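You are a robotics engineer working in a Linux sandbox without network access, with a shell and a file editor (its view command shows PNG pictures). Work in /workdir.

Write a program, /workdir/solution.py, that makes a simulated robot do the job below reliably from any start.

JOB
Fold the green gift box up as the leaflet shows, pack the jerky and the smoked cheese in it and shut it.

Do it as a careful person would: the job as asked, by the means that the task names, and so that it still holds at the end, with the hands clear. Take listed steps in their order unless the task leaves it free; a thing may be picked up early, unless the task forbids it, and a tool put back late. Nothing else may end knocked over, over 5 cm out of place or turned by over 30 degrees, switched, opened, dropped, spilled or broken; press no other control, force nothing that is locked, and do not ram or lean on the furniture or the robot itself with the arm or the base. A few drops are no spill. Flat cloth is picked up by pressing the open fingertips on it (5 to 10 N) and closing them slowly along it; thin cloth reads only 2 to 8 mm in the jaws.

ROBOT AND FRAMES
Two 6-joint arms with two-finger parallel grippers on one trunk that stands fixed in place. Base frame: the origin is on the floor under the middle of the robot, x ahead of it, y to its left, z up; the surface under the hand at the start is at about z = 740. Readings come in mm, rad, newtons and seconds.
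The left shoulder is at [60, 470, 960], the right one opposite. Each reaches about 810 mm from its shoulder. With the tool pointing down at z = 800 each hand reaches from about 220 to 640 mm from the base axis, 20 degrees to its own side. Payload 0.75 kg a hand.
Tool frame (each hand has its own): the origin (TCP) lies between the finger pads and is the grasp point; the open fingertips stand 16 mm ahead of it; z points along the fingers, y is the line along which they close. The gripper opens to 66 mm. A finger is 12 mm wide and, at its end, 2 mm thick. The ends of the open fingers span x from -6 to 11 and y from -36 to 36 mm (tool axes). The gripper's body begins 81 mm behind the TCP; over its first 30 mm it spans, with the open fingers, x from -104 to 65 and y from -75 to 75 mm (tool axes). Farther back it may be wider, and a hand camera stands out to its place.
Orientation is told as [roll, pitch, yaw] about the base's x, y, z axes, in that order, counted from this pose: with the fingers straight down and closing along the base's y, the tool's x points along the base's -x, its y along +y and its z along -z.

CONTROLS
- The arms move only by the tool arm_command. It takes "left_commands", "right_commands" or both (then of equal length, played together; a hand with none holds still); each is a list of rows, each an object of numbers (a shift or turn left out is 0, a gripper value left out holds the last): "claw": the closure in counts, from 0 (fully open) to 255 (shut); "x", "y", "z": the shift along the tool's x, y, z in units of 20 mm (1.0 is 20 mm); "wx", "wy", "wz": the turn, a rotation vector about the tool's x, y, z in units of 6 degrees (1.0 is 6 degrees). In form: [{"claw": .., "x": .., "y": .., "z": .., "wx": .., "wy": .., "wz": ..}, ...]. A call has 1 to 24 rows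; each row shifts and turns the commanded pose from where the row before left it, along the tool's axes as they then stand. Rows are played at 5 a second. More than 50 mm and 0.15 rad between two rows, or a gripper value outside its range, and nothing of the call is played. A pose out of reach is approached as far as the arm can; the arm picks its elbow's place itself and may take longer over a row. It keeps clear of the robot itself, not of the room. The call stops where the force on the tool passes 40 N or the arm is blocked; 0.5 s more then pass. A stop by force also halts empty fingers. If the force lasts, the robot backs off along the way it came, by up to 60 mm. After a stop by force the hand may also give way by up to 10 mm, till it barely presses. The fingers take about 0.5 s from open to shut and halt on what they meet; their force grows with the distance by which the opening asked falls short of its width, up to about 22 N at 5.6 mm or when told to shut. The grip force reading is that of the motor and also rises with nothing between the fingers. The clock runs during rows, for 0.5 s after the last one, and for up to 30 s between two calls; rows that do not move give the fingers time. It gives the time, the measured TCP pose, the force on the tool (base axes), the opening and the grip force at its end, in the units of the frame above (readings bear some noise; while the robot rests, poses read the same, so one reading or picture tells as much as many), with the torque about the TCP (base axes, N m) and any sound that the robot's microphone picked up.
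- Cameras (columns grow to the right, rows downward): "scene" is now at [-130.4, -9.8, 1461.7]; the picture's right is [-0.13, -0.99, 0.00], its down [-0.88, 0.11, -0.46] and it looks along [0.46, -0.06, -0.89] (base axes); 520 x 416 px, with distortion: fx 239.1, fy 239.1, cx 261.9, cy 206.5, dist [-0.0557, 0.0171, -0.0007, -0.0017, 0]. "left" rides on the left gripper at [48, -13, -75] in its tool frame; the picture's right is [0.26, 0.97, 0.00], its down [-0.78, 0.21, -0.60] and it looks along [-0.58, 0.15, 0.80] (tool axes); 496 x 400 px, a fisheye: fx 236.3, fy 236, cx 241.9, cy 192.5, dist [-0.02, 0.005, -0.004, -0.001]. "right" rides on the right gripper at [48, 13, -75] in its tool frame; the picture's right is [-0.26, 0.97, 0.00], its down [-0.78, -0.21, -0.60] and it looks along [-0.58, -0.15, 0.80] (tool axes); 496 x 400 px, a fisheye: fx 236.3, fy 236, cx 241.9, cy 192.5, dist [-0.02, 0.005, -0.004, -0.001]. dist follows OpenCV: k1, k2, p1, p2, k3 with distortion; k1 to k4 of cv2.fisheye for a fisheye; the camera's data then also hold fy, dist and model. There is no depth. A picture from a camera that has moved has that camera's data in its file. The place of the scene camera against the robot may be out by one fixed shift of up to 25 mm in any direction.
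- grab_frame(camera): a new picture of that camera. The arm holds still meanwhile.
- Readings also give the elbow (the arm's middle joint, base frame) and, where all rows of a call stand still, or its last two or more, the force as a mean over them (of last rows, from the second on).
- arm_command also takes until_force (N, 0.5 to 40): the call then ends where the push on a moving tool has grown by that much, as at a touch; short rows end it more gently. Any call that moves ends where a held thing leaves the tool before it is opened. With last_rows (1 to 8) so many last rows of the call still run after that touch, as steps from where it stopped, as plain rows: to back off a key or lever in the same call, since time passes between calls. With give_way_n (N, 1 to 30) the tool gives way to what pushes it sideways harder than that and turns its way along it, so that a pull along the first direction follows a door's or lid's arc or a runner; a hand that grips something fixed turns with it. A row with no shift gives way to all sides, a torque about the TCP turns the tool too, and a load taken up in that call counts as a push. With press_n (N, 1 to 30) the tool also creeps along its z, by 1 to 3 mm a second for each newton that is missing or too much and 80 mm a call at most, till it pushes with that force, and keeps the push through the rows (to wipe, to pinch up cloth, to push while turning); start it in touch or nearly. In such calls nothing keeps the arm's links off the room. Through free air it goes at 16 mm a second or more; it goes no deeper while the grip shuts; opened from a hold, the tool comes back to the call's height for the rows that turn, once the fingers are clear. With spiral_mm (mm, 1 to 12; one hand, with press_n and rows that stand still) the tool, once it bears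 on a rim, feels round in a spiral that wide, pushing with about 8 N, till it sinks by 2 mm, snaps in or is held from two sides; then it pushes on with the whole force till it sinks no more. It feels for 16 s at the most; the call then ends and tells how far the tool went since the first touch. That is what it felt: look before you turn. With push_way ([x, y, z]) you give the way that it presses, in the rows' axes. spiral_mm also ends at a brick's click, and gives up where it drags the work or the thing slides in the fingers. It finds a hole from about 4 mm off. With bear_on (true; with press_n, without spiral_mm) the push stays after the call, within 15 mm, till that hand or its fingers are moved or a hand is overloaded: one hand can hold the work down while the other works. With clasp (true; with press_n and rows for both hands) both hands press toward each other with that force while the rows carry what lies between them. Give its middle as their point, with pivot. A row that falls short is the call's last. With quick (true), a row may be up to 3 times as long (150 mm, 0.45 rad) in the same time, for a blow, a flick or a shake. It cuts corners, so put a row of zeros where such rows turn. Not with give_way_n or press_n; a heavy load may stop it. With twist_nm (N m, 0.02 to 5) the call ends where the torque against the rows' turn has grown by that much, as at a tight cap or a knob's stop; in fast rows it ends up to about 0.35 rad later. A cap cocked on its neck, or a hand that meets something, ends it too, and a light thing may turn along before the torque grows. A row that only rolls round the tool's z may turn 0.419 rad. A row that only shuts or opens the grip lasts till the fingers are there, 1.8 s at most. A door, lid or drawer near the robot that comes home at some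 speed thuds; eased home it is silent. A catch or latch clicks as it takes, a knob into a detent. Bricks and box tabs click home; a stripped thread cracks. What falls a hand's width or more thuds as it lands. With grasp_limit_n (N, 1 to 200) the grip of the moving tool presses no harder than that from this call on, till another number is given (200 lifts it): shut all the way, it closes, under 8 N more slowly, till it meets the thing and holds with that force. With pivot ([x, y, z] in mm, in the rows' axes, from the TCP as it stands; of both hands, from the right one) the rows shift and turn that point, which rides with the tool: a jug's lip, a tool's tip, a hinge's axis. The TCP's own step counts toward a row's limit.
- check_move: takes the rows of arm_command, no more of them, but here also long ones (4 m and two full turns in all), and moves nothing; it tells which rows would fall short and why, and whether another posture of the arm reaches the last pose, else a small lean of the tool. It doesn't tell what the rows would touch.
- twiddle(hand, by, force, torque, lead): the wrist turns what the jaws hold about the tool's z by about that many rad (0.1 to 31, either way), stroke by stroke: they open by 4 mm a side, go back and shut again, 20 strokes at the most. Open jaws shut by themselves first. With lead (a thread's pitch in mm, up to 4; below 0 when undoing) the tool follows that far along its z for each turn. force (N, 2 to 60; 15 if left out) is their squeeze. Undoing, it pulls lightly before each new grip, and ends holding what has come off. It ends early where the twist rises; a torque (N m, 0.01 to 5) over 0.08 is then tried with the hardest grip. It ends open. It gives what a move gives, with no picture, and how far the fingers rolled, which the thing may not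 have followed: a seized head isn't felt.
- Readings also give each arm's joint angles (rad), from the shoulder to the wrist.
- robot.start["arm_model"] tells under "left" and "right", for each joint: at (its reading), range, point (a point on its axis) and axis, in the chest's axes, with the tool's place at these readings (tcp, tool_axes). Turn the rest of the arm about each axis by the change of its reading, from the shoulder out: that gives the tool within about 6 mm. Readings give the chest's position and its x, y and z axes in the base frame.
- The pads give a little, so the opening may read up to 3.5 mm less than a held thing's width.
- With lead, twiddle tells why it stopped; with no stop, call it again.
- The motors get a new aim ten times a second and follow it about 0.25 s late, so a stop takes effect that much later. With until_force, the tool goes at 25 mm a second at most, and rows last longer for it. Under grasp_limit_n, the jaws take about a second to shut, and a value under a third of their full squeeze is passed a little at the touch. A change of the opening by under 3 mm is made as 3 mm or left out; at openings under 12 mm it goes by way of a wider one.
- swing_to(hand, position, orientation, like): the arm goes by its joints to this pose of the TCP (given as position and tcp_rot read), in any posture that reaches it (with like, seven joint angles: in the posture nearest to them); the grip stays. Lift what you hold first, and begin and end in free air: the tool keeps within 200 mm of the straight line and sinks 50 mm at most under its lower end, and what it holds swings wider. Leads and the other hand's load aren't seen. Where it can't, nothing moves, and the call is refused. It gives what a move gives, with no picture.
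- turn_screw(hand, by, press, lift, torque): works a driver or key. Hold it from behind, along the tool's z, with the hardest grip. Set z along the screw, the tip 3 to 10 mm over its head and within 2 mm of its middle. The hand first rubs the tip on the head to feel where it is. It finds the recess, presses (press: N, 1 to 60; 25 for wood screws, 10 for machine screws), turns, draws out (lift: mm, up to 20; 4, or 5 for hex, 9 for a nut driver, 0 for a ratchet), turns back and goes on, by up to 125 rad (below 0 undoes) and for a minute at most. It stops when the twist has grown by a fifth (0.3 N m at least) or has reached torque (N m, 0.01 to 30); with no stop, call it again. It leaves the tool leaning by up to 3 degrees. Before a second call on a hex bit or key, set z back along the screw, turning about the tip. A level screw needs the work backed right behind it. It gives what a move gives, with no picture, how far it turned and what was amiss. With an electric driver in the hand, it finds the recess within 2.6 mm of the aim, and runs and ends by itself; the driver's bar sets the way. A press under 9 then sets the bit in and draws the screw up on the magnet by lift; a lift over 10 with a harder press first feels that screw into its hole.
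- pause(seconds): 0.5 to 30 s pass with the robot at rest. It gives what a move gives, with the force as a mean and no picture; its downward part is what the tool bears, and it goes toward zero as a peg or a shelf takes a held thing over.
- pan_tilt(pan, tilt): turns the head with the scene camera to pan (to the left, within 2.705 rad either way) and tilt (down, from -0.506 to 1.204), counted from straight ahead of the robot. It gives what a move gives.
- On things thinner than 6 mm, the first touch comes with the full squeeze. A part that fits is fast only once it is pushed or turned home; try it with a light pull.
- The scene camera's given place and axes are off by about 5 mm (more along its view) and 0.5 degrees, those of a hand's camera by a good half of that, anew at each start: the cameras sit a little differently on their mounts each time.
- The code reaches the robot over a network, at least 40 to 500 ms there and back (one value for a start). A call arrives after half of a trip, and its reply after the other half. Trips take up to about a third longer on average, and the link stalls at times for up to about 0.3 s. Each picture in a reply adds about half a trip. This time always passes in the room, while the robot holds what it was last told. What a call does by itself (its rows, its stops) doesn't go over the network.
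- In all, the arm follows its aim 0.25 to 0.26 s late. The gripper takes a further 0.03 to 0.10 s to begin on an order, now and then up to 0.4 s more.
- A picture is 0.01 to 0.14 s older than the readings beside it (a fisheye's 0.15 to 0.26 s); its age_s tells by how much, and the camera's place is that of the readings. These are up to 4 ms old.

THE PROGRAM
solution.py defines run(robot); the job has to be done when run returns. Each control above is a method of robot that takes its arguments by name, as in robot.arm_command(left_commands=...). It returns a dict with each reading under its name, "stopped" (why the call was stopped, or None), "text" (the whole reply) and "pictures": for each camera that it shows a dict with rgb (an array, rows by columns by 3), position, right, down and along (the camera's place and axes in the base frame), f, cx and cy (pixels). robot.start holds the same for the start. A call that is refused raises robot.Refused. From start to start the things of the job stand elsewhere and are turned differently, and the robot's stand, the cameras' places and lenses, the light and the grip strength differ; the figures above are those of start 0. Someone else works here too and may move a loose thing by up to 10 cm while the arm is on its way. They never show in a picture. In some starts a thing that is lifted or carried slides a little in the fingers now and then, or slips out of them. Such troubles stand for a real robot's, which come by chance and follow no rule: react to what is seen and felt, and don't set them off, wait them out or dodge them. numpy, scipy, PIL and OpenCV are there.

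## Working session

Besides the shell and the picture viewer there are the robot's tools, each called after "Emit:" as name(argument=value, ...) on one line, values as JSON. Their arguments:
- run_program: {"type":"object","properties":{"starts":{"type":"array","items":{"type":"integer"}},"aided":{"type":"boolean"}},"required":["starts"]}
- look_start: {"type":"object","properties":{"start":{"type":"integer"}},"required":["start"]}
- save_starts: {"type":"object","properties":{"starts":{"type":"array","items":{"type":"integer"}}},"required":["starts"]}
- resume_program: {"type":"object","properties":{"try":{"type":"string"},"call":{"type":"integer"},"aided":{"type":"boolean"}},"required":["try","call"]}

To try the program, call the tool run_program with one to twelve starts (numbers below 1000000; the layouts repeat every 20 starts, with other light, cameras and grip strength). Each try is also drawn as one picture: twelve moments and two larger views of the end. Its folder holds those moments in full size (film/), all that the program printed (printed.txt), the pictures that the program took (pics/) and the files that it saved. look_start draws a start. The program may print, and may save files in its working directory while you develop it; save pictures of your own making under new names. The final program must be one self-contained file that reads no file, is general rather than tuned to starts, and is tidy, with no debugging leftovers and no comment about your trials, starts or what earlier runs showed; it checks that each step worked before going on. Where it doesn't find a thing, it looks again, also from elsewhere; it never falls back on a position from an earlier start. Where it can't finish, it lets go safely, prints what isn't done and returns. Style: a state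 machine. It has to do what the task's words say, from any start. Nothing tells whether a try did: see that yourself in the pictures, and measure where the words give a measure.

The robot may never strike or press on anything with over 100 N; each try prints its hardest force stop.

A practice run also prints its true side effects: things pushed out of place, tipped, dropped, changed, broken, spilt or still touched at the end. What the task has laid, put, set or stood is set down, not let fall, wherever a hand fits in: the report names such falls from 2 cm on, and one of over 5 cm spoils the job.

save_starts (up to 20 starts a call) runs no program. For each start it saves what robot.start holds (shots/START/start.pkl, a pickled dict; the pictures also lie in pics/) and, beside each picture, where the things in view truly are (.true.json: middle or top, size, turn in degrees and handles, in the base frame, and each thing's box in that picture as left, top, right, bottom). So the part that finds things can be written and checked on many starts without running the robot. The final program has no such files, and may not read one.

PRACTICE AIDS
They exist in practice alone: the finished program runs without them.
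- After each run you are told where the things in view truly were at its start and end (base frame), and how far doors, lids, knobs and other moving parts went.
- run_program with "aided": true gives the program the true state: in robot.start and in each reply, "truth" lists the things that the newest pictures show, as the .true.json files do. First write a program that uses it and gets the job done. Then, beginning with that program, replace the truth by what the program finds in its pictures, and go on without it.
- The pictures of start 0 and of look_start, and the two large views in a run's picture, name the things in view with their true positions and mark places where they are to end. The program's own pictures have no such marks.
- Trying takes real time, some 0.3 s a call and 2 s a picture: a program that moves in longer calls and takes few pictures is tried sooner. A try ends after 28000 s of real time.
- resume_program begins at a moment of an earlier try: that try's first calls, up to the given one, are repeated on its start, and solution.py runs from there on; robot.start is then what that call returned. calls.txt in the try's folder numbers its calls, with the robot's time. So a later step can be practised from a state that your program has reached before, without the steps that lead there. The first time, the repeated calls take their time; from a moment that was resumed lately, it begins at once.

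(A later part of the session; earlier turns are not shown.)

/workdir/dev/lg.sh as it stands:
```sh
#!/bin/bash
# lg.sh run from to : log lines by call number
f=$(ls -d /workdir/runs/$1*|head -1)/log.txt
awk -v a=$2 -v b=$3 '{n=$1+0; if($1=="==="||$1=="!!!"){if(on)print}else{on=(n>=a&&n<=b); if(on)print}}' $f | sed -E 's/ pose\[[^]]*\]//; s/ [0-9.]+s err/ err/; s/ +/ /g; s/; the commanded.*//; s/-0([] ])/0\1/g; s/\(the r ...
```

```bash
cd /workdir; cat dev/parts/3_motion.py; cat dev/wrap.py; ls runs | tail -8; ls runs/077_start62 | head -80
```

```text
# ---------------------------------------------------------------- moving

# A pose of the point between the fingertips, the force to push with there and the jaws' gap.
Way = namedtuple("Way", "point axes force gap", defaults=(NO_FORCE, None))


def by_finger(point, axes, gap, finger, force=NO_FORCE):
    """The way that puts one fingertip (+1 or -1 along the tool's y) on a point."""
    return Way(point - finger * gap / 2 * axes[:, 1], axes, force, gap)


def shifted(way, shift):
    return way._replace(point=way.point + shift)


class Arm:
    """One soft arm: where it is, where it is meant to be, and the command that gets it there."""

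    STIFFNESS = vec(43, 265, 227, 78, 37, 10.4)           # N m / rad
    SAG = vec(0, 2.61, 3.0, 6.74, 2.32, 0)                # mrad per 100 mm of the hand's lever
    FRICTION = vec(4.6, 0.2, 6.2, 2.1, 1.8, 5.2)          # mrad
    LOAD_FRICTION = vec(0, 2.54, 0.51, 0, 0, 0)           # mrad per 100 mm of the hand's lever

    def __init__(self, name, estimate, reply):
        self.name, self.estimate, self.chain = name, estimate, estimate.chains[name]
        self.read(reply)
        self.gap = OPEN
        self.reset(read_pose(reply, name))

    def read(self, reply):
        joints = np.array(reply[self.name + "_joint angles"])[JOINTS]
        self.q, _ = self.chain.inverse(*read_pose(reply, self.name), joints)
        self.opening = reply[self.name + "_opening"]

    def reset(self, commanded):
        self.commanded, self.aim = commanded, self.q.copy()
        self.sliding, self.push, self.pressing = np.zeros(6), NO_FORCE, False

    def tip(self, q):
        """The true pose of the fingertips when the joints read q."""
        errors = self.estimate.x[Estimate.ARMS[self.name]]
        position, axes, _, _ = self.chain.forward(q + errors[:6])
        return position + errors[12:] + TIP * axes[:, 2], axes

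    def joints(self, point, axes, near=None, slack=8):
        """The joint readings at which the fingertips truly have a pose, or None if out of reach."""
        errors = self.estimate.x[Estimate.ARMS[self.name]]
        position = point - errors[12:] - TIP * axes[:, 2]
        if near is None:
            q, miss = self.chain.posture(position, axes)
        else:
            q, miss = self.chain.inverse(position, axes, near + errors[:6])
        return q - errors[:6] if miss < slack else None

    def yielding(self, force):
        """By how much the joints give way when the fingertips push with a force."""
        _, axes, jacobian, _ = self.chain.forward(self.aim)
        return (jacobian[:3].T + np.cross(jacobian[3:].T, TIP * axes[:, 2])) @ force / 1000 / self.STIFFNESS

    def lag(self, q, sliding):
        """By how much weight and friction keep the joints from their command."""
        position, axes, jacobian, points = self.chain.forward(q)
        levers = np.cross(jacobian[3:].T, position - 100 * axes[:, 2] - points)[:, 2] / 100
        lag = levers * self.SAG + sliding * (self.FRICTION + np.abs(levers) * self.LOAD_FRICTION)
        lag[1] += 2.6 * np.cross(jacobian[3:, 1], points[2] - points[1])[2] / 100
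        return lag / 1000

    def holding_command(self, sliding=0, push=NO_FORCE):
        """The command that bears the arm's weight where it is, as a stop leaves it."""
        return self.chain.forward(self.q + 0.9 * self.lag(self.q, sliding) + self.yielding(push))[:2]

    def trim(self):
        """Takes part of what the fingertips miss their aim by in free air for a drift of the command."""
        position, axes = self.commanded
        self.commanded = position + 0.3 * np.clip(self.tip(self.q)[0] - self.tip(self.aim)[0], -4, 4), axes

    def row(self, step=None):
        """The row of arm_command for a step (joints, push, gap), or for staying as meant."""
        if step is not None:
            if not self.pressing:
                self.sliding = np.clip(self.sliding + (step[0] - self.aim) / 0.0015, -1, 1)
            self.aim, self.push, self.gap = step
        lead = self.lag(self.aim, self.sliding) + self.yielding(self.push)
        position, axes, _, _ = self.chain.forward(self.aim + lead)
        old_position, old_axes = self.commanded
        shift, twist = old_axes.T @ (position - old_position), turn_between(old_axes, axes)
        excess = max(1, np.linalg.norm(shift) / 49, np.linalg.norm(twist) / 0.148)
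        shift, twist = shift / excess, twist / excess
        self.commanded = old_position + old_axes @ shift, old_axes @ spin(twist)
        values = np.r_[shift / 20, np.degrees(twist) / 6, 255 * np.clip(1 - self.gap / OPEN, 0, 1)]
        return dict(zip(("x", "y", "z", "wx", "wy", "wz", "claw"), values.tolist()))


class Rig:
    """The robot as the job uses it. Ways are given in the frame last set with use()."""

    def __init__(self, robot):
        self.robot = robot
        self.estimate = Estimate(robot.start)
        self.arms = [Arm(hand, self.estimate, robot.start) for hand in ("left", "right")]
        self.clicks, self.last_view, self.last_moved = 0, None, None
        self.use(vec(0, 0, 0))

    def use(self, pose):
        self.origin, self.rotation = vec(*pose[:2], TABLE), turn(Z, pose[2])

    def call(self, control, **arguments):
        try:
            reply = getattr(self.robot, control)(**arguments)
        except self.robot.Refused as refusal:
            raise Trouble(f"{control} was refused: {refusal}") from refusal
        if "left_position" in reply:
            for arm in self.arms:
                arm.read(reply)
        self.clicks += sum(line.count("click") for line in reply["text"].splitlines() if line.startswith("heard"))
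        return reply

    def pause(self, seconds):
        self.call("pause", seconds=seconds)

    def picture(self, camera):
        arm = next((arm for arm in self.arms if arm.name == camera), None)
        picture = self.call("grab_frame", camera=camera)["pictures"][camera]
        self.last_view = self.estimate.view(camera, picture, arm.q if arm else None)
        return self.last_view

    def to_base(self, way):
        return self.origin + self.rotation @ way.point, self.rotation @ way.axes

    def way_at(self, arm, q):
        point, axes = arm.tip(q)
        return Way(self.rotation.T @ (point - self.origin), self.rotation.T @ axes)

    def here(self, arm):
        """Where the fingertips are meant to be."""
        return self.way_at(arm, arm.aim)

    def felt(self, arm):
        """Where the joint readings put the fingertips."""
        return self.way_at(arm, arm.q).point

    def plan(self, arm, ways, step=30, angle=0.1, slack=12):
        """The steps that take the fingertips along straight lines through the ways."""
        (point, axes), push, gap, q, steps = arm.tip(arm.aim), arm.push, arm.gap, arm.aim, []
        for way in ways:
            new_point, new_axes = self.to_base(way)
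            new_push, new_gap = self.rotation @ way.force, gap if way.gap is None else way.gap
            twist = turn_between(axes, new_axes)
            moving = int(np.ceil(max(1, np.linalg.norm(new_point - point) / step, np.linalg.norm(twist) / angle)))
            count = int(max(moving, np.ceil(np.linalg.norm(new_push - push) / 4)))
            for i in range(1, count + 1):
                t = min(i / moving, 1)
                q = arm.joints(point + (new_point - point) * t, axes @ spin(twist * t), q, slack)
                if q is None:
                    raise Trouble(f"the {arm.name} hand cannot reach {new_point.round()}")
                steps.append((q, push + (new_push - push) * i / count, gap + (new_gap - gap) * i / count))
            point, axes, push, gap = new_point, new_axes, new_push, new_gap
        return steps

    def play(self, plans, wait=1, carrying=False, **options):
        """Plays the steps of one or both arms. Card that is let go on purpose is no reason to stop."""
        total, done, resumed = max(map(len, plans.values())), 0, 0
        self.last_moved = next(iter(plans))
        while done < total:
            arms, count = self.arms if resumed else list(plans), min(16, total - done)
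            rows, states = {arm: [] for arm in arms}, []
            for i in range(done, done + count + (wait if done + count == total else 0)):
                for arm in arms:
                    rows[arm].append(arm.row(plans[arm][i] if i < len(plans.get(arm, ())) else None))
                states.append([(arm.aim, arm.sliding) for arm in arms])
            reply = self.call("arm_command", **{arm.name + "_commands": rows[arm] for arm in arms}, **options)
            if not reply["stopped"]:
                for arm in arms:
                    if f"{arm.name} hand out of reach" in reply["text"]:
                        arm.commanded = arm.holding_command(arm.sliding, arm.push)
                done += count
                continue
            row = re.search(r"row (\d+)", reply["stopped"])
            if "left the tool" not in reply["stopped"] or carrying or not row or resumed > 5:
                for arm in self.arms:
                    arm.reset(arm.holding_command())
                raise Trouble("the move was stopped: " + reply["stopped"])
            played = min(int(row.group(1)), count) - 1
            for arm, state in zip(arms, states[played]):
                arm.aim, arm.sliding = state
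            for arm in self.arms:
                arm.commanded = arm.holding_command()
            done, resumed = done + played, resumed + 1

    def go(self, arm, ways, step=30, angle=0.1, slack=12, **options):
        self.play({arm: self.plan(arm, ways, step, angle, slack)}, **options)

    def go_both(self, left_ways, right_ways, step=30, **options):
        self.play({arm: self.plan(arm, ways, step) for arm, ways in zip(self.arms, (left_ways, right_ways))}, **options)

    def travel(self, arm, way, **options):
        """Goes straight to a way through free air, turning the tool the way round that the wrist can.

        Where the straight line leaves the arm's reach, the joints go straight instead.
        """
        point, axes = self.to_base(way)
        goal, start = arm.joints(point, axes), self.here(arm).point
        if goal is None:
            raise Trouble(f"the {arm.name} hand cannot reach {point.round()}")

        def by_joints(t):
            return self.way_at(arm, arm.aim + (goal - arm.aim) * t)._replace(gap=way.gap)

        samples = [by_joints(t).axes for t in np.linspace(0, 1, 21)]
        sweep = 20 * max(np.linalg.norm(turn_between(a, b)) for a, b in zip(samples, samples[1:]))
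        count = int(max(sweep / 0.13, np.linalg.norm(way.point - start) / 40)) + 1
        shares, arm.pressing = np.arange(1, count + 1) / count, False
        straight = [by_joints(t)._replace(point=start + (way.point - start) * t) for t in shares]
        try:
            steps = self.plan(arm, straight, 45, 0.145, 8)
        except Trouble:
            steps = self.plan(arm, [by_joints(t) for t in shares], 45, 0.145, np.inf)
        self.play({arm: steps}, **options)
        arm.trim()

    def grip(self, arm, limit=200, wait=3, force=NO_FORCE):
        """Shuts the jaws where the hand is and gives the opening that they stop at."""
        self.go(arm, [self.here(arm)._replace(force=force, gap=0)], wait=wait, grasp_limit_n=limit)
        return arm.opening

    def open(self, arm, gap=OPEN):
        self.go(arm, [self.here(arm)._replace(gap=gap)], wait=2)

    def lift(self, arm, height):
        """Takes the push away and goes up, as straight as the arm's reach allows."""
        here = self.here(arm)
        if arm.push.any():
            self.go(arm, [here], wait=0)
        arm.pressing = False
        self.go(arm, [shifted(here, height * Z)], slack=np.inf, wait=0)

    def press(self, arm, way, force):
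        """Sets the fingertips down at a way and presses there, going lower until they bear."""
        arm.pressing = False
        if self.here(arm).point[2] > way.point[2] + 15:
            self.go(arm, [shifted(way, 14 * Z)], 25, wait=0)
        self.go(arm, [way], 5, wait=0)
        arm.pressing, arm.sliding = True, 0.3 * arm.sliding
        for _ in range(3):
            self.go(arm, [way._replace(force=-force * Z)])
            unhindered = way.point[2] - self.way_at(arm, arm.aim + arm.yielding(arm.push)).point[2]
            if way.point[2] - self.felt(arm)[2] < 0.45 * unhindered:
                return
            way = way._replace(point=vec(*way.point[:2], self.felt(arm)[2]))
        raise Trouble(f"the {arm.name} hand found nothing to press on")

    def take_up(self, arm):
        """Makes the robot's commanded pose known, from a little above where the hand is."""
        position, axes, _, _ = arm.chain.forward(arm.q)
        position = position + 12 * Z
        self.call("swing_to", hand=arm.name, position=position.tolist(),
                  orientation=Rotation.from_matrix(axes @ FINGERS_DOWN).as_euler("xyz").tolist())
        arm.reset((position, axes))




# ======================= development wrapper (not part of the final program)
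import pickle, inspect, time, os, traceback
np.set_printoptions(precision=1, suppress=True, linewidth=250)
RESUME, UNTIL = None, None
PRE = ''
TN = {'front': 'front wall', 'top': 'wall top', 'inner': 'inner wall', 'back': 'back wall', 'lid': 'lid', 'flap': 'lid flap'}
SN = {'front': 'F', 'top': 'T', 'inner': 'I', 'back': 'B', 'lid': 'Lid', 'flap': 'Fl'}
for _su, _n in ((FAR, 'right'), (NEAR, 'left')):
    TN['side', _su] = _n + ' side'; TN['wing', _su] = _n + ' lid wing'; SN['side', _su] = _n[0].upper() + 's'; SN['wing', _su] = _n[0].upper() + 'w'
    for _sv, _m in ((FRONT, 'front'), (BACK, 'back')):
        TN['ear', _su, _sv] = f'{_n} {_m} ear'; SN['ear', _su, _sv] = _n[0].upper() + _m[0].upper() + 'e'
D = dict(n=0, T={}, seen=[], clock=0, last={}, rig=None)
def LOG(*a):
    with open('log.txt', 'a') as f: print(*a, file=f)
def where():
    fr = inspect.currentframe(); out = []
    while fr:
        if type(fr.f_locals.get('self')).__name__ == 'Job' and fr.f_code.co_name != 'run': out.append(f'{fr.f_code.co_name}:{fr.f_lineno}')
        fr = fr.f_back
    return out[0] if out else '-'
def tang(h):
    t = D['T'].get('green gift box ' + TN[h]); return t['now'] if t else None
def tbox():
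    b = D['T'].get('green gift box'); return vec(*b['centre'][:2], b['yaw']) if b else None
def I(v): return '[' + ' '.join(f'{x:.0f}' for x in v).replace('-0 ', '0 ') + ']'
_call = Rig.call
def call(self, control, **kw):
    r = _call(self, control, **kw); D['n'] += 1; D['clock'] = r.get('clock', D['clock']); D['rig'] = self
    for t in r.get('truth', []): D['T'][t['name']] = t
    if 'truth' in r: D['seen'] = [t['name'] for t in r['truth']]
    if control in ('arm_command', 'swing_to'):
        t = f"{D['n']:3d} {where()}"
        for a in self.arms:
            if a.name + '_commands' in kw:
                p = self.felt(a); t += f" {a.name[0]}{I(p)} e{I(p - self.here(a).point)} F{I(self.rotation.T @ vec(*r[a.name + '_ft_force']))} o{a.opening:.0f}" + (f"({a.opening:.1f},{r[a.name + '_grip_force']:.1f}N) FTI={tang('front'):.1f}/{tang('top'):.1f}/{tang('inner'):.1f}" if 'latch' in t and a.name == 'right' and tang('top') else '')
                if not a.push.any() and p[2] > 70 and a.opening > 20:
                    with open('flog.txt', 'a') as f: print(a.name, *a.sliding.round(2), *((a.chain.inverse(*a.commanded, a.q)[0] - a.q) * 1000).round(1), *(a.lag(a.aim, a.sliding) * 1000).round(1), *a.q.round(3), file=f)
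        b = tbox()
        if b is not None:
            tb = D['T']['green gift box']
            t += f" box{I(np.r_[(self.rotation.T @ (vec(*tb['centre']) - self.origin)), b[2] - np.degrees(np.arctan2(self.rotation[1, 0], self.rotation[0, 0])), tb['tilt']])}"
            for h in HINGES:
                v = tang(h)
                if v is not None and abs(v - D['last'].get(h, 0)) > 2.5: t += f' {SN[h]}={v:.0f}'; D['last'][h] = v
        extra = [l for l in r['text'].splitlines() if not re.match(r'(clock|left_|right_|chest|head|left joints|right joints|truth|stops so far)', l)]
        LOG(t, *[e[:200] for e in extra])
    return r
Rig.call = call
_picture = Rig.picture
def picture(self, camera):
    got = {}
    v0 = Estimate.view
    def view(s, cam, pic, q=None): got.update(cam=cam, pic=pic, q=q); return v0(s, cam, pic, q)
    Estimate.view = view
    try: v = _picture(self, camera)
    finally: Estimate.view = v0
    v.got = got; dump(v, ()); return v
def dump(v, unsure, x=None, P=None):
    e = D['rig'].estimate
    pickle.dump(dict(v.got, x=e.x.copy(), P=e.spread.copy(), unsure=unsure, T=dict(D['T']), seen=D['seen'], where=where(), chains={h: c.__dict__ for h, c in e.chains.items()}, mounts=e.mounts), open(f"look_{D['n']:03d}.pkl", 'wb'))
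Rig.picture = picture
_observe = Estimate.observe
def observe(self, view, unsure=(), anywhere=False):
    dump(view, unsure); t0 = time.process_time(); ok = _observe(self, view, unsure, anywhere); dt = time.process_time() - t0
    f = self.fit(view, self.x, self.spread, self.x, 0.05); b = tbox()
    t = f"{D['n']:3d} LOOK {view.camera} {ok} n{f.matched} s{f.share:.2f} {dt:.1f}s pose{self.pose}" + (f' err{self.pose - b}' if b is not None else '')
    for h in HINGES:
        v = tang(h)
        if h in unsure or (v is not None and abs(v - self.angle(h)) > 3): t += f' {SN[h]}={self.angle(h):.0f}~{np.sqrt(self.spread[self.index(h), self.index(h)]):.0f}' + (f'/{v:.0f}' + ('' if 'green gift box ' + TN[h] in D['seen'] else '?') if v is not None else '')
    LOG(t); return ok
Estimate.observe = observe
_find = Estimate.find_pack
def find_pack(self, view, name, low, high):
    s, p = _find(self, view, name, low, high); t = D['T'].get(name)
    LOG(f"{D['n']:3d} PACK {view.camera} {name} {s:.2f} {p}", (f"err{p[:2] - t['centre'][:2]} {(p[2] - t['yaw'] + 90) % 180 - 90:.0f}" if t and p is not None else '')); return s, p
Estimate.find_pack = find_pack
def save(job, state):
    e = job.box
    d = dict(state=state, D={k: v for k, v in D.items() if k != 'rig'}, job={k: v for k, v in job.__dict__.items() if k not in ('rig', 'box', 'left', 'right')},
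             est={k: v for k, v in e.__dict__.items() if k != 'chains'}, chains={h: c.__dict__ for h, c in e.chains.items()},
             rig={k: v for k, v in job.rig.__dict__.items() if k not in ('robot', 'estimate', 'arms', 'last_view', 'last_moved')},
             arms=[{k: v for k, v in a.__dict__.items() if k not in ('estimate', 'chain')} for a in job.rig.arms])
    pickle.dump(d, open(f"state_{D['n']}.pkl", 'wb'))
def load(robot, path):
    d = pickle.load(open(path, 'rb'))
    def make(c, dd, **kw): o = c.__new__(c); o.__dict__.update(dd, **kw); return o
    e = make(Estimate, d['est'], chains={h: make(Chain, c) for h, c in d['chains'].items()})
    arms = [make(Arm, a, estimate=e, chain=e.chains[a['name']]) for a in d['arms']]
    rig = make(Rig, d['rig'], robot=robot, estimate=e, arms=arms, last_view=None, last_moved=None); D.update(d['D'], rig=rig)
    return make(Job, d['job'], rig=rig, box=e, left=arms[0], right=arms[1]), d['state']
DROPS = {}
_cow = Job.carry_over_wall
def cow(self, way):
    name = 'jerky' if way.point[0] < 0 else 'smoked cheese'
    if not DROPS.get(name): return _cow(self, way)
    n = DROPS[name].pop(0); rig, right = self.rig, self.right; play = rig.play; k = [0]
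    def cut(plans, **o):
        st = plans[right]; ps = [rig.way_at(right, q[0]).point for q in st]
        if ps[-1][1] < -50 or max(p[2] for p in ps) < 65: return play(plans, **o)
        i = int(np.argmin([abs(p[1] - n) for p in ps])); play({right: st[:i + 1]}, **o); p = rig.felt(right)
        rig.picture('right'); t = D['T'][name]; c0 = rig.rotation.T @ (vec(*t['centre']) - rig.origin)
        rig.open(right, right.opening + 8); rig.pause(1); rig.picture('scene'); rig.picture('right'); t = D['T'][name]
        m = f"DROP {name} hand {I(p)} held {I(c0)} -> {I(rig.rotation.T @ (vec(*t['centre']) - rig.origin))} yaw {t['yaw']} tilt {t.get('tilt')}"
        LOG(D['n'], m); print(m); raise Trouble('test drop')
    rig.play = cut
    try: _cow(self, way)
    finally: del rig.play
Job.carry_over_wall = cow
class Enough(BaseException): pass
def wrap(name):
    f = getattr(Job, name)
    def g(self, *a):
        save(self, (name, *a)); LOG(f"=== {name} {a} call {D['n']} t={D['clock']:.0f}")
        if UNTIL == name: raise Enough
        try: return f(self, *a)
        except Trouble as t: LOG('!!! TROUBLE', t); print('@', D['n'], end=' '); raise
    setattr(Job, name, g)
for _n in {s[0] for s in Job.STATES}: wrap(_n)
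def run(robot):
    try:
        if RESUME: job, state = load(robot, RESUME); job.first = state; exec(PRE); job.run(job.first)
        else: job = Job(robot); exec(PRE); job.run()
    except Enough: print('enough')
    except Exception: print(traceback.format_exc()[-700:]); LOG(traceback.format_exc())
    LOG('=== END', D['n'], D['clock'], ' '.join(f'{SN[h]}={tang(h):.0f}' for h in HINGES if tang(h) is not None))
073_start95
073_start96
073_start97
073_start99
074_start60
075_start62
076_start62
077_start62
calls.txt
film
film.png
flog.txt
log.txt
look_463.pkl
look_465.pkl
look_468.pkl
look_475.pkl
look_478.pkl
look_481.pkl
look_482.pkl
look_492.pkl
look_494.pkl
look_497.pkl
look_504.pkl
look_507.pkl
look_510.pkl
look_511.pkl
look_521.pkl
look_523.pkl
look_526.pkl
look_533.pkl
look_536.pkl
look_539.pkl
look_540.pkl
look_550.pkl
look_557.pkl
look_565.pkl
look_568.pkl
look_570.pkl
look_573.pkl
look_576.pkl
look_579.pkl
look_593.pkl
look_600.pkl
look_603.pkl
look_606.pkl
look_607.pkl
look_617.pkl
look_631.pkl
look_645.pkl
look_659.pkl
look_673.pkl
look_687.pkl
look_701.pkl
look_715.pkl
pics
printed.txt
solution.py
state_460.pkl
state_489.pkl
state_518.pkl
state_547.pkl
state_565.pkl
state_614.pkl
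state_628.pkl
state_642.pkl
state_656.pkl
state_670.pkl
state_684.pkl
state_698.pkl
state_712.pkl
```

```bash
cd /workdir; cat dev/lk.py; dev/lg.sh 077_start62 600 660 200; python3 dev/lk.py 077_start62@617 077_start62@631 077_start62@492 077_start62@521 077_start62@550 077_start62@568
```

```text
import sys,pickle,glob; sys.path.insert(0,'/workdir/dev')
from prog import *
np.set_printoptions(precision=1,suppress=True,linewidth=220)
def load(run,n):
    d=pickle.load(open(sorted(glob.glob(f'/workdir/runs/{run}*'))[0]+f'/look_{int(n):03d}.pkl','rb'))
    def make(c,dd): o=c.__new__(c); o.__dict__.update(dd); return o
    e=make(Estimate,dict(x=d['x'].copy(),spread=d['P'].copy(),mounts=d['mounts'],chains={h:make(Chain,c) for h,c in d['chains'].items()}))
    return e,e.view(d['cam'],d['pic'],d['q']),d
def overlay(e,v,d,x=None,sc=1.5,flip=True):
    x=e.x if x is None else x
    im=cv2.resize((255*(d['pic']['rgb'][...,::-1]/255.)**0.75).astype(np.uint8),None,fx=sc,fy=sc,interpolation=cv2.INTER_CUBIC)
    o=e.outline(v,x)
    for p in v.edges: cv2.circle(im,tuple(np.round((p+.5)*sc-.5).astype(int).tolist()),0,(255,0,0),-1)
    for p in o.pixels: cv2.circle(im,tuple(np.round((p+.5)*sc-.5).astype(int).tolist()),1,(0,0,255),-1)
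    return im[::-1,::-1].copy() if flip and d['cam']!='scene' else im
if __name__=='__main__':
    ims=[]
    for a in sys.argv[1:]:
        r,n=a.split('@'); e,v,d=load(r,n); ok=e.observe(v,d['unsure']); print(a,d['where'],ok,e.pose,e.x[e.FOLDS].round())
        im=cv2.resize(overlay(e,v,d),(620,500),interpolation=cv2.INTER_AREA); cv2.putText(im,a,(5,20),0,.6,(0,0,255),2); ims.append(im)
    c=min(len(ims),2) if len(ims)==4 else min(len(ims),3)
    while len(ims)%c: ims.append(ims[0]*0)
    cv2.imwrite('/workdir/v.png',np.vstack([np.hstack(ims[i:i+c]) for i in range(0,len(ims),c)]))
600 LOOK scene True n321 s0.87 err[6.6 3.7 0.6] B=26~1/30 Lid=3~1/-1 Fl=54~1/68 RBe=98~2/90
601 carry_over_wall:1759 r[31 -166 38] e[0 -1 -1] F[7 6 -7] o44 box[-7 -4 1 -1 0]
602 carry_over_wall:1760 r[30 -40 59] e[-1 -1 -2] F[-10 -14 0] o44 box[-7 -4 1 -1 0]
604 carry_over_wall:1760 r[30 -40 59] e[-1 -2 -2] F[-6 -7 0] o52 box[-7 -4 1 -1 0]
607 DROP smoked cheese hand [30 -40 59] held [25 -44 66] -> [25 -41 42] yaw -91.0 tilt 37
!!! TROUBLE test drop
608 draw_back:957 r[30 -41 59] e[-1 -2 -2] F[-4 -8 0] o64 box[-7 -4 1 -1 0]
609 draw_back:959 r[31 -35 119] e[0 -2 -2] F[0 -2 -5] o64 box[-7 -4 1 -1 0]
610 let_go:944 box[-7 -4 1 -1 0]
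611 rest:967 r[310 -318 199] e[0 2 -1] F[7 4 0] o64 box[362 -9 1 -1 0]
612 draw_back:957 l[-84 423 217] e[-2 -2 -3] F[-1 -1 0] o66 box[-7 -4 1 -1 0]
613 let_go:944 box[-7 -4 1 -1 0]
614 rest:967 l[290 420 220] e[0 0 0] F[5 -2 3] o66 box[362 -9 1 -1 0]
=== pack ('smoked cheese',) call 614 t=1154
615 look:974 r[-2 -119 128] e[-2 -4 -2] F[-8 -10 0] o64 box[-7 -4 1 -1 0]
617 LOOK right True n163 s0.90 err[5.5 4.1 0.8] B=26~1/30 Lid=3~1/-1 Fl=54~1/68 RBe=98~2/90
617 PACK right smoked cheese 0.40 [413.5 -20.9 123. ] err[20.5 25.1] 34
617 PACK right jerky 0.73 [335.5 1.1 87. ] err[ 4.5 10.1] -1
618 pick:1633 r[414 -22 67] e[1 -1 0] F[-11 -15 1] o53 box[362 -9 1 -1 0]
619 pick:1634 r[414 -6 49] e[1 15 26] F[-5 -5 19] o52 box[362 -9 1 -1 0]
620 pick:1636 r[414 -3 47] e[1 18 32] F[-8 -6 22] o52 box[362 -9 1 -1 0]
!!! TROUBLE a finger has come down on the smoked cheese
621 draw_back:957 r[416 -2 47] e[2 18 32] F[-7 -6 21] o63 box[359 -11 1 -1 0]
622 draw_back:959 r[409 -17 73] e[-5 4 -2] F[-1 -1 -5] o64 box[358 -16 1 -2 0]
623 let_go:944 box[358 -16 1 -2 0]
624 rest:966 r[406 -21 108] e[0 0 -2] F[-1 -1 -4] o64 box[358 -16 1 -2 0]
625 rest:967 r[311 -321 198] e[1 -1 -2] F[6 4 0] o64 box[358 -16 1 -2 0]
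626 draw_back:957 l[-80 425 219] e[-1 1 -1] F[2 -1 0] o66 box[-9 -11 1 -2 0]
627 let_go:944 box[-9 -11 1 -2 0]
628 rest:967 l[289 420 220] e[-1 0 0] F[1 -1 4] o66 box[358 -16 1 -2 0]
=== pack ('smoked cheese',) call 628 t=1176
629 look:974 r[-2 -114 128] e[-2 1 -2] F[-7 -10 -1] o64 box[-9 -11 1 -2 0]
631 LOOK right True n181 s0.95 err[5.7 3.9 0.6] B=26~1/30 Lid=3~1/-1 Fl=54~1/68 RBe=98~2/90
631 PACK right smoked cheese 0.42 [403.7 -34.1 120. ] err[17.7 23.9] 32
631 PACK right jerky 0.68 [331.7 -8.1 87. ] err[4.7 7.9] 1
632 pick:1633 r[404 -35 65] e[0 -1 -2] F[-9 -14 0] o53 box[358 -16 1 -2 0]
633 pick:1634 r[405 -17 49] e[1 17 26] F[-5 -4 20] o54 box[358 -16 1 -2 0]
634 pick:1636 r[405 -15 48] e[2 19 33] F[-6 -4 24] o55 box[358 -16 1 -2 0]
!!! TROUBLE a finger has come down on the smoked cheese
635 draw_back:957 r[405 -15 44] e[2 19 29] F[-2 1 22] o65 box[354 -24 1 -3 0]
636 draw_back:959 r[400 -31 73] e[-4 3 -2] F[-1 0 -5] o66 box[351 -33 1 -4 0]
637 let_go:944 box[351 -33 1 -4 0]
638 rest:966 r[396 -36 107] e[-1 -1 -3] F[0 -1 -5] o66 box[351 -33 1 -4 0]
639 rest:967 r[310 -321 200] e[0 -1 0] F[6 4 1] o66 box[351 -33 1 -4 0]
640 draw_back:957 l[-86 430 217] e[-2 0 -3] F[-2 1 1] o66 box[-12 -21 1 -3 0]
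641 let_go:944 box[-12 -21 1 -3 0]
642 rest:967 l[290 420 221] e[0 0 1] F[4 -2 3] o66 box[351 -33 1 -4 0]
=== pack ('smoked cheese',) call 642 t=1197
643 look:974 r[0 -116 130] e[0 -1 0] F[-7 -9 -1] o66 box[-12 -21 1 -3 0]
645 LOOK right True n198 s0.96 err[6.1 4.1 0.2] B=26~1/29 Lid=3~1/-1 Fl=54~1/68 RBe=98~2/90 LBe=93~3/90
645 PACK right smoked cheese 0.43 [395.1 -56.9 114. ] err[19.1 18.1] 28
645 PACK right jerky 0.65 [327.1 -24.9 87. ] err[6.1 6.1] 3
646 pick:1633 r[395 -57 65] e[0 0 -2] F[-9 -12 1] o55 box[351 -33 1 -4 0]
647 pick:1634 r[398 -39 51] e[3 18 28] F[1 5 22] o55 box[351 -33 1 -4 0]
648 pick:1636 r[399 -36 49] e[3 21 34] F[-2 -1 26] o55 box[351 -33 1 -4 0]
!!! TROUBLE a finger has come down on the smoked cheese
649 draw_back:957 r[399 -37 48] e[4 20 33] F[-5 -2 25] o65 box[348 -37 1 -5 0]
650 draw_back:959 r[390 -54 73] e[-5 3 -2] F[-1 -1 -5] o66 box[344 -48 1 -6 0]
651 let_go:944 box[344 -48 1 -6 0]
652 rest:966 r[385 -60 107] e[-2 -2 -3] F[-2 -1 -4] o66 box[344 -48 1 -6 0]
653 rest:967 r[311 -320 201] e[1 0 1] F[6 4 1] o66 box[344 -48 1 -6 0]
654 draw_back:957 l[-97 444 219] e[-1 1 -1] F[2 -1 0] o66 box[-12 -20 1 -2 0]
655 let_go:944 box[-12 -20 1 -2 0]
656 rest:967 l[290 421 220] e[0 1 0] F[1 0 3] o66 box[344 -48 1 -6 0]
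=== pack ('smoked cheese',) call 656 t=1217
657 look:974 r[-4 -115 131] e[-4 0 1] F[-7 -10 0] o66 box[-12 -20 1 -2 0]
659 LOOK right True n207 s0.97 err[6.1 4.2 0.1] B=26~1/29 Lid=3~1/-1 Fl=54~1/68 RBe=98~2/90 LBe=94~3/90
659 PACK right smoked cheese 0.44 [386.1 -71.8 111. ] err[19.1 18.2] 27
659 PACK right jerky 0.64 [320.1 -37.8 84. ] err[6.1 6.2] 2
660 pick:1633 r[386 -73 65] e[0 -1 -2] F[-9 -11 1] o54 box[344 -48 1 -6 0]
077_start62@617 look:976 True [367.5  -4.9  -0.2] [89. 86. 94. 26.  3. 54. 90. 86. 89. 98. 89. 86. 89. 93.]
077_start62@631 look:976 True [363.7 -12.1  -1.4] [89. 86. 94. 26.  3. 54. 90. 86. 89. 98. 90. 86. 89. 93.]
077_start62@492 look:976 True [368.2  -2.    0. ] [89. 86. 94. 29.  1. 54. 90. 86. 90. 95. 89. 86. 90. 91.]
077_start62@521 look:976 True [368.2  -1.6   0. ] [89. 86. 94. 28.  1. 54. 90. 86. 90. 96. 89. 86. 89. 92.]
077_start62@550 look:976 True [368.1  -2.    0. ] [89. 86. 94. 27.  2. 54. 90. 86. 89. 97. 89. 86. 89. 92.]
077_start62@568 look:976 True [367.7  -4.7  -0.2] [89. 86. 94. 27.  2. 54. 90. 86. 89. 97. 89. 86. 89. 92.]
```

```bash
cd /workdir; awk '/^class Job/,/def calibrate/' dev/parts/4_job.py; awk '/# ---- shutting the box/,0' dev/parts/4_job.py
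```

```text
class Job:
    """The state machine. A state is a method and its arguments.

    A state that ends leads on to the next one of STATES, or back to the one that it returns. One
    that raises Trouble is tried again after the hands have let go. Each has TRIES tries.
    """

    STATES = [
        ("find_blank",), ("calibrate", "right"), ("calibrate", "left"), ("lay_out",), ("make_room",),
        ("loosen_inner_wall",), ("raise_side", FAR), ("raise_side", NEAR),
        ("fold_ears", FAR), ("fold_ears", NEAR),
        ("crease_front",), ("roll_front",), ("latch_front",),
        ("raise_back",), ("fold_wing", NEAR), ("fold_wing", FAR), ("fold_flap",),
        ("pack", "jerky"), ("pack", "smoked cheese"), ("shut_lid",), ("press_lid",),
    ]
    TRIES = 6
    SIDES_Y, WALLS_Y, PACKING_Y = 170, 35, -5
    ANY_LEANS, PACKING_LEANS = [(0, 0), (0, 10), (15, 0), (30, 0)], [(15, 0), (8, 0), (0, 0)]
    RESTS = {"left": Way(vec(290, 420, 220), facing(-20), gap=OPEN),
             "right": Way(vec(310, -320, 200), facing(50), gap=OPEN)}

    def __init__(self, robot):
        self.rig = Rig(robot)
        self.box = self.rig.estimate
        self.left, self.right = self.rig.arms
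        self.leaflet = None
        self.done = set()

    def run(self, state=STATES[0]):
        setbacks = Counter()
        while state and setbacks[state] < self.TRIES:
            try:
                detour = getattr(self, state[0])(*state[1:])
            except Trouble as trouble:
                print(f"{state[0]}: {trouble}")
                self.let_go()
                detour = state
            if detour:
                setbacks[state] += 1
                state = detour
            else:
                self.done.add(state)
                state = (self.STATES + [None])[self.STATES.index(state) + 1]
        if state:
            self.let_go()
            print("Not done:", ", ".join(" ".join(map(str, s)) for s in self.STATES[self.STATES.index(state):]))
        else:
            print("The box is folded, packed and shut.")

    # ---- what all states use

    def let_go(self):
        """Frees the hand that moved last, then the one that held for it, and takes both out of the way."""
        rig = self.rig
        for arm in sorted(rig.arms, key=lambda arm: arm is not rig.last_moved):
            for step in (self.draw_back, rig.take_up, self.rest):
                try:
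                    step(arm)
                except Trouble as trouble:
                    print(f"letting go: {trouble}")

    def draw_back(self, arm):
        """Opens a hand that holds something and draws it back along its fingers; a shut one rises clear."""
        rig, here = self.rig, self.rig.here(arm)
        if arm.opening < 1:
            arm.pressing = False
            rig.go(arm, [here, shifted(here, -30 * here.axes[:, 2])], slack=np.inf, wait=0)
            rig.lift(arm, 70)
            return
        arm.pressing, gap = False, min(OPEN, max(arm.opening + 12, 24))
        rig.open(arm, gap)
        if here.point[2] < 200:
            rig.go(arm, [shifted(here, -60 * here.axes[:, 2])._replace(gap=min(OPEN, gap + 20))], 20, slack=np.inf)

    def rest(self, arm):
        """Takes a hand up and to its own side, out of the scene camera's way."""
        self.rig.use(vec(0, 0, 0))
        way, here = self.RESTS[arm.name], self.rig.here(arm)
        if here.point[2] < 110:
            self.rig.lift(arm, 110 - here.point[2])
        self.rig.travel(arm, way, wait=0)
        self.rig.use(self.box.pose)

    def look(self, arm, way=None, unsure=(), needed=True):
        """Finds the box with a hand's camera, from a way if one is given, else with the scene camera."""
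        rig = self.rig
        if way is not None:
            rig.travel(arm, way)
        rig.pause(0.5)
        found = self.box.observe(rig.picture(arm.name), unsure)
        if needed and not found and not self.box.observe(rig.picture("scene"), unsure):
            raise Trouble("the box is not to be seen")
        rig.use(self.box.pose)
        return found

    def approach(self, arm, way, unsure=()):
        """Looks from a way near the box, and anew as long as the box turns out to have moved."""
        for _ in range(3):
            before = self.box.pose
            self.box.expect_pose(before)
            self.look(arm, way, unsure)
            if np.linalg.norm((self.box.pose - before) * [1, 1, 2]) < 20:
                return
        raise Trouble("the box does not lie still")

    def overlook(self, unsure=()):
        """Looks down on the whole box with the left hand."""
        self.approach(self.left, Way(vec(-50, 90, 150), facing(-55), gap=OPEN), unsure)

    def is_at(self, x, y):
        return bool(np.all(np.abs(self.box.pose - [x, y, 0]) < [7, 12, 4]))

    @property
    def work_x(self):
        """How far from the robot the box is worked on, with room for the hands before the leaflet."""
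        return np.clip(self.leaflet - 172, 330, 368)

    @property
    def front_x(self):
        """The same for the front wall, at which both arms are nearly stretched."""
        return min(self.work_x, 340)

    # ---- finding things and learning the arms' errors

    def find_blank(self):
        rig = self.rig
        for arm in rig.arms:
            self.rest(arm)
            rig.take_up(arm)
        self.box.expect_pose(vec(380, 100, 0))
        if not self.box.observe(rig.picture("scene"), anywhere=True):
            rig.use(vec(0, 0, 0))
            rig.travel(self.left, Way(vec(290, 180, 300), facing(-30)))
            rig.pause(0.5)
            if not self.box.observe(rig.picture("left"), anywhere=True):
                raise Trouble("the blank is not to be seen")

    def calibrate(self, hand):
    # ---- shutting the box

    def expect_sprung_lid(self):
        """A lid that has been brought over and let go again stands about upright."""
        for hinge, angle in (("back", 46), ("lid", 44), ("flap", 68)):
            self.box.expect(hinge, angle)

    def tuck_flap(self, aim):
        """Pushes the flap in while the lid stands ajar, lowers both, and feels whether it went in.

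        The height of the flap follows from where the left fingertip has come to rest on the lid.
        """
        rig, left, right = self.rig, self.left, self.right

        def tucking(ajar, flap, off=0, force=0):
            slope = 180 - ajar + flap
            point = on_lid(90, 90 - ajar, FLAP_HINGE) + 25 * rising(slope) - (2.5 + off) * rising(slope + 90)
            return over_front(*point, 58, 0, force * rising(slope + 90), 4)

        def felt_ajar(meant):
            return meant - 2 + 1.1 * (rig.felt(left) - rig.here(left).point) @ rising(90 - meant)

        rig.go(left, [against_lid(aim, 3 * rising(270 - aim))], 4, wait=2)
        wide = felt_ajar(aim)
        if wide < 19:
            return False
        rig.go(right, [tucking(wide, 60, 22), tucking(wide, 66)], 10)
        rig.go_both([against_lid(aim, -3 * Z - push * V) for push in (2, 4)],
                    [tucking(wide, 85, 0, 3), tucking(wide, 102, 0, 4), tucking(wide, 116, 0, 5)], 5, wait=2)
        rig.go_both([against_lid(ajar, -np.interp(ajar, [10, 18], [8, 4]) * Z - 4 * V)
                     for ajar in np.linspace(aim, 10, 7)[1:]],
                    [tucking(ajar, min(94 + ajar, 116), 0, 5) for ajar in np.linspace(wide, 10, 7)[1:]], 10, wait=2)
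        went_in = rig.felt(right)[1] - rig.here(right).point[1] > 3 and felt_ajar(10) < 18
        rig.go_both([against_lid(10, -4 * Z)], [tucking(12, 100, 5), tucking(13, 100, 35)], 12)
        if not went_in:
            return False
        rig.go(left, [against_lid(7, -4 * Z)], wait=2)
        return self.lid_gives_way()

    def lid_gives_way(self):
        """Sets the right fingertips on the lid's front, and takes them off again if the flap props it up."""
        rig, right = self.rig, self.right
        rig.travel(right, on_top_of_lid(-100, 120), wait=0)
        rig.go(right, [on_top_of_lid(-58, 110), on_top_of_lid(-60, 80, 2)], wait=2)
        if rig.felt(right)[2] < 88:
            return True
        rig.go(right, [on_top_of_lid(-58, 115), on_top_of_lid(-115, 120)], wait=0)
        return False

    def push_lid_home(self):
        """Goes on down with the right fingertips until the lid is flush."""
        rig, right, aim = self.rig, self.right, 64
        for _ in range(5):
            rig.go(right, [on_top_of_lid(-60, aim, 4)], 4, wait=3)
            proud = rig.felt(right)[2] - 56.5
            if not 1 < proud < 16:
                break
            aim -= min(0.8 * proud + 0.5, 5)
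        rig.lift(right, 50)
        for hinge, angle, deviation in (("back", 90, 1), ("lid", 90, 3), ("flap", 92, 2)):
            self.box.expect(hinge, angle, deviation)
        for su in (FAR, NEAR):
            self.box.expect(("wing", su), 88, 1)
            self.box.expect(("ear", su, BACK), 89.5, 1)

    def shut_lid(self):
        """The left hand brings the lid over, the right one backs the box and then tucks the flap in."""
        rig, left, right = self.rig, self.left, self.right
        if self.box.angle("lid") < 20:
            self.hold_box_at(self.PACKING_Y, unsure=["back", "lid", "flap"])
        elif self.lid_gap() > 20:
            self.clamp_front()
        else:
            return
        if self.box.angle("flap") < 30:
            return ("fold_flap",)

        def bearing(*angles):
            return [against_lid(ajar, 3 * rising(270 - ajar)) for ajar in angles]

        def backing(z, lean, gap, force=0):
            return over_front(10, -83.5, z, lean, gap, force * V, 4)

        rig.travel(left, behind_lid(320, 150, 30), wait=0)
        rig.go(left, [behind_lid(280, 88, 25), behind_lid(215, 82, 25)])
        rig.go(left, [behind_lid(165, 100, 25), behind_lid(120, 110, 25), against_lid(84, -V)], 15)
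        rig.go(right, [astride_front(10, 18, 0), backing(22, 0, 18), backing(38, 0, 18, 2), backing(39, 15, 20, 2),
                       backing(40, 32, 24, 3), backing(42, 48, 26, 3)], wait=0)
        rig.go(left, bearing(74, 64, 56), 8)
        rig.go(left, bearing(48, 44), 5)
        self.expect_sprung_lid()
        rig.go(right, [over_front(10, -92, 52, 50, 26, pitch=4), over_front(0, -125, 75, 58, 0, pitch=4)], wait=0)
        rig.go(left, bearing(36), 5, wait=0)
        if not any(self.tuck_flap(aim) for aim in (28, 32, 36)):
            raise Trouble("the flap does not go in behind the front wall")
        rig.go(right, [on_top_of_lid(-60, 70, 2)])
        rig.lift(left, 60)
        self.rest(left)
        self.push_lid_home()

    def press_lid(self):
        """Presses the front wall's top and then the lid down flush, and sees that they stay so."""
        rig, right, on_wall = self.rig, self.right, Way(vec(0, -77, 56), tool(-Z, -U), gap=0)
        if self.lid_gap() < 20:
            rig.travel(right, shifted(on_wall, 40 * Z), wait=0)
            rig.press(right, on_wall, 24)
            rig.pause(3)
            rig.lift(right, 50)
            if self.lid_gives_way():
                self.push_lid_home()
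                if self.lid_gap() > 4:
                    raise Trouble("the lid is not down")
                self.rest(right)
                return
        self.expect_sprung_lid()
        return ("shut_lid",)

    def lid_gap(self):
        """Looks by how many degrees the lid stands ajar."""
        self.look(self.right, Way(vec(-28, -215, 135), facing(90, -90, 10), gap=OPEN), ["back", "lid", "flap"])
        return 180 - self.box.angle("back") - self.box.angle("lid")


def run(robot):
    Job(robot).run()
```

View /workdir/v.png

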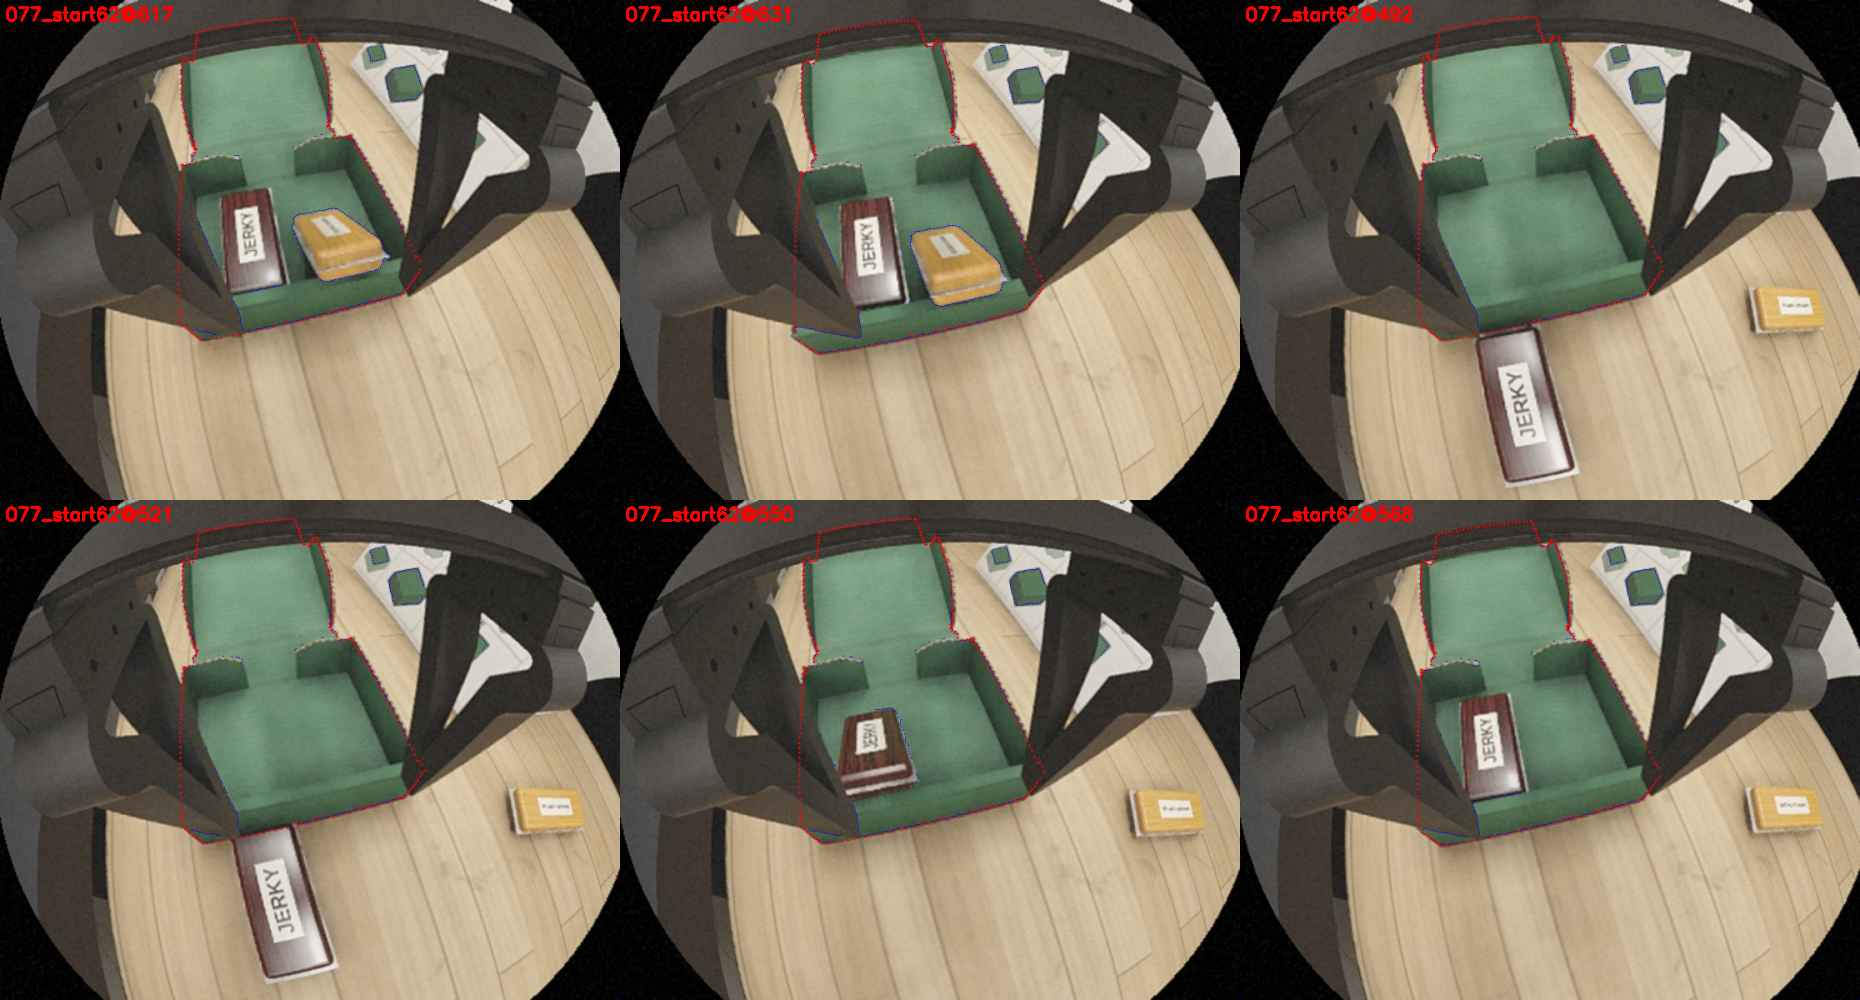

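```bash
cd /workdir; grep -n "from_above\|find_pack" dev/parts/*.py; cat dev/ed.py; grep -n "def footprint" -A10 dev/parts/*.py
```

```text
dev/parts/2_vision.py:323:    def from_above(self, view, image, xs, ys, height):
dev/parts/2_vision.py:329:    def find_pack(self, view, name, low, high):
dev/parts/2_vision.py:339:        body = self.from_above(view, colour, xs, ys, 0.65 * pack.height)
dev/parts/2_vision.py:340:        label = self.from_above(view, view.white, xs, ys, pack.height)
dev/parts/4_job.py:220:        paper = self.box.from_above(view, view.white, xs, np.arange(0.0, 400, 8), 0) > 0.6
dev/parts/4_job.py:751:        score, place = self.box.find_pack(rig.picture("scene"), name, *corners)
dev/parts/4_job.py:757:                score, place = self.box.find_pack(rig.picture("right"), name, *corners)
dev/parts/4_job.py:773:            found = self.box.find_pack(rig.picture("right"), name, place[:2] - 120, place[:2] + 120)
dev/parts/4_job.py:898:            score, place = self.box.find_pack(view, name, middle - 70, middle + 70)
import glob
def rep(old,new,n=1):
    hits=[f for f in glob.glob('/workdir/dev/parts/*.py')+['/workdir/dev/wrap.py'] if old in open(f).read()]
    assert len(hits)==1,(hits,old[:70]); s=open(hits[0]).read(); assert n==0 or s.count(old)==n,(s.count(old),old[:70])
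    open(hits[0],'w').write(s.replace(old,new))
def method(name,new,file='4_job'):
    """replace a whole def (by name) with new text"""
    import re
    p=f'/workdir/dev/parts/{file}.py'; s=open(p).read(); m=re.search(rf'^( {{0,4}})def {name}\(',s,re.M); ind=len(m.group(1))
    e=re.compile(rf'\n\n+(?= {{0,{ind}}}\S)').search(s,m.end()); end=e.start() if e else len(s.rstrip())
    open(p,'w').write(s[:m.start()]+new.strip('\n')+s[end:])
dev/parts/4_job.py:39:def footprint(pack, place, margin_along=0, margin_across=0):
dev/parts/4_job.py-40-    """Points that cover a pack lying at x, y, yaw."""
dev/parts/4_job.py-41-    along = np.linspace(-1, 1, 15)[:, None, None] * (pack.length / 2 + margin_along) * heading(place[2])
dev/parts/4_job.py-42-    across = np.linspace(-1, 1, 9)[None, :, None] * (pack.width / 2 + margin_across) * heading(place[2] + 90)
dev/parts/4_job.py-43-    return (vec(*place[:2], 0) + along + across).reshape(-1, 3)
dev/parts/4_job.py-44-
dev/parts/4_job.py-45-
dev/parts/4_job.py-46-class Job:
dev/parts/4_job.py-47-    """The state machine. A state is a method and its arguments.
dev/parts/4_job.py-48-
dev/parts/4_job.py-49-    A state that ends leads on to the next one of STATES, or back to the one that it returns. One
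```

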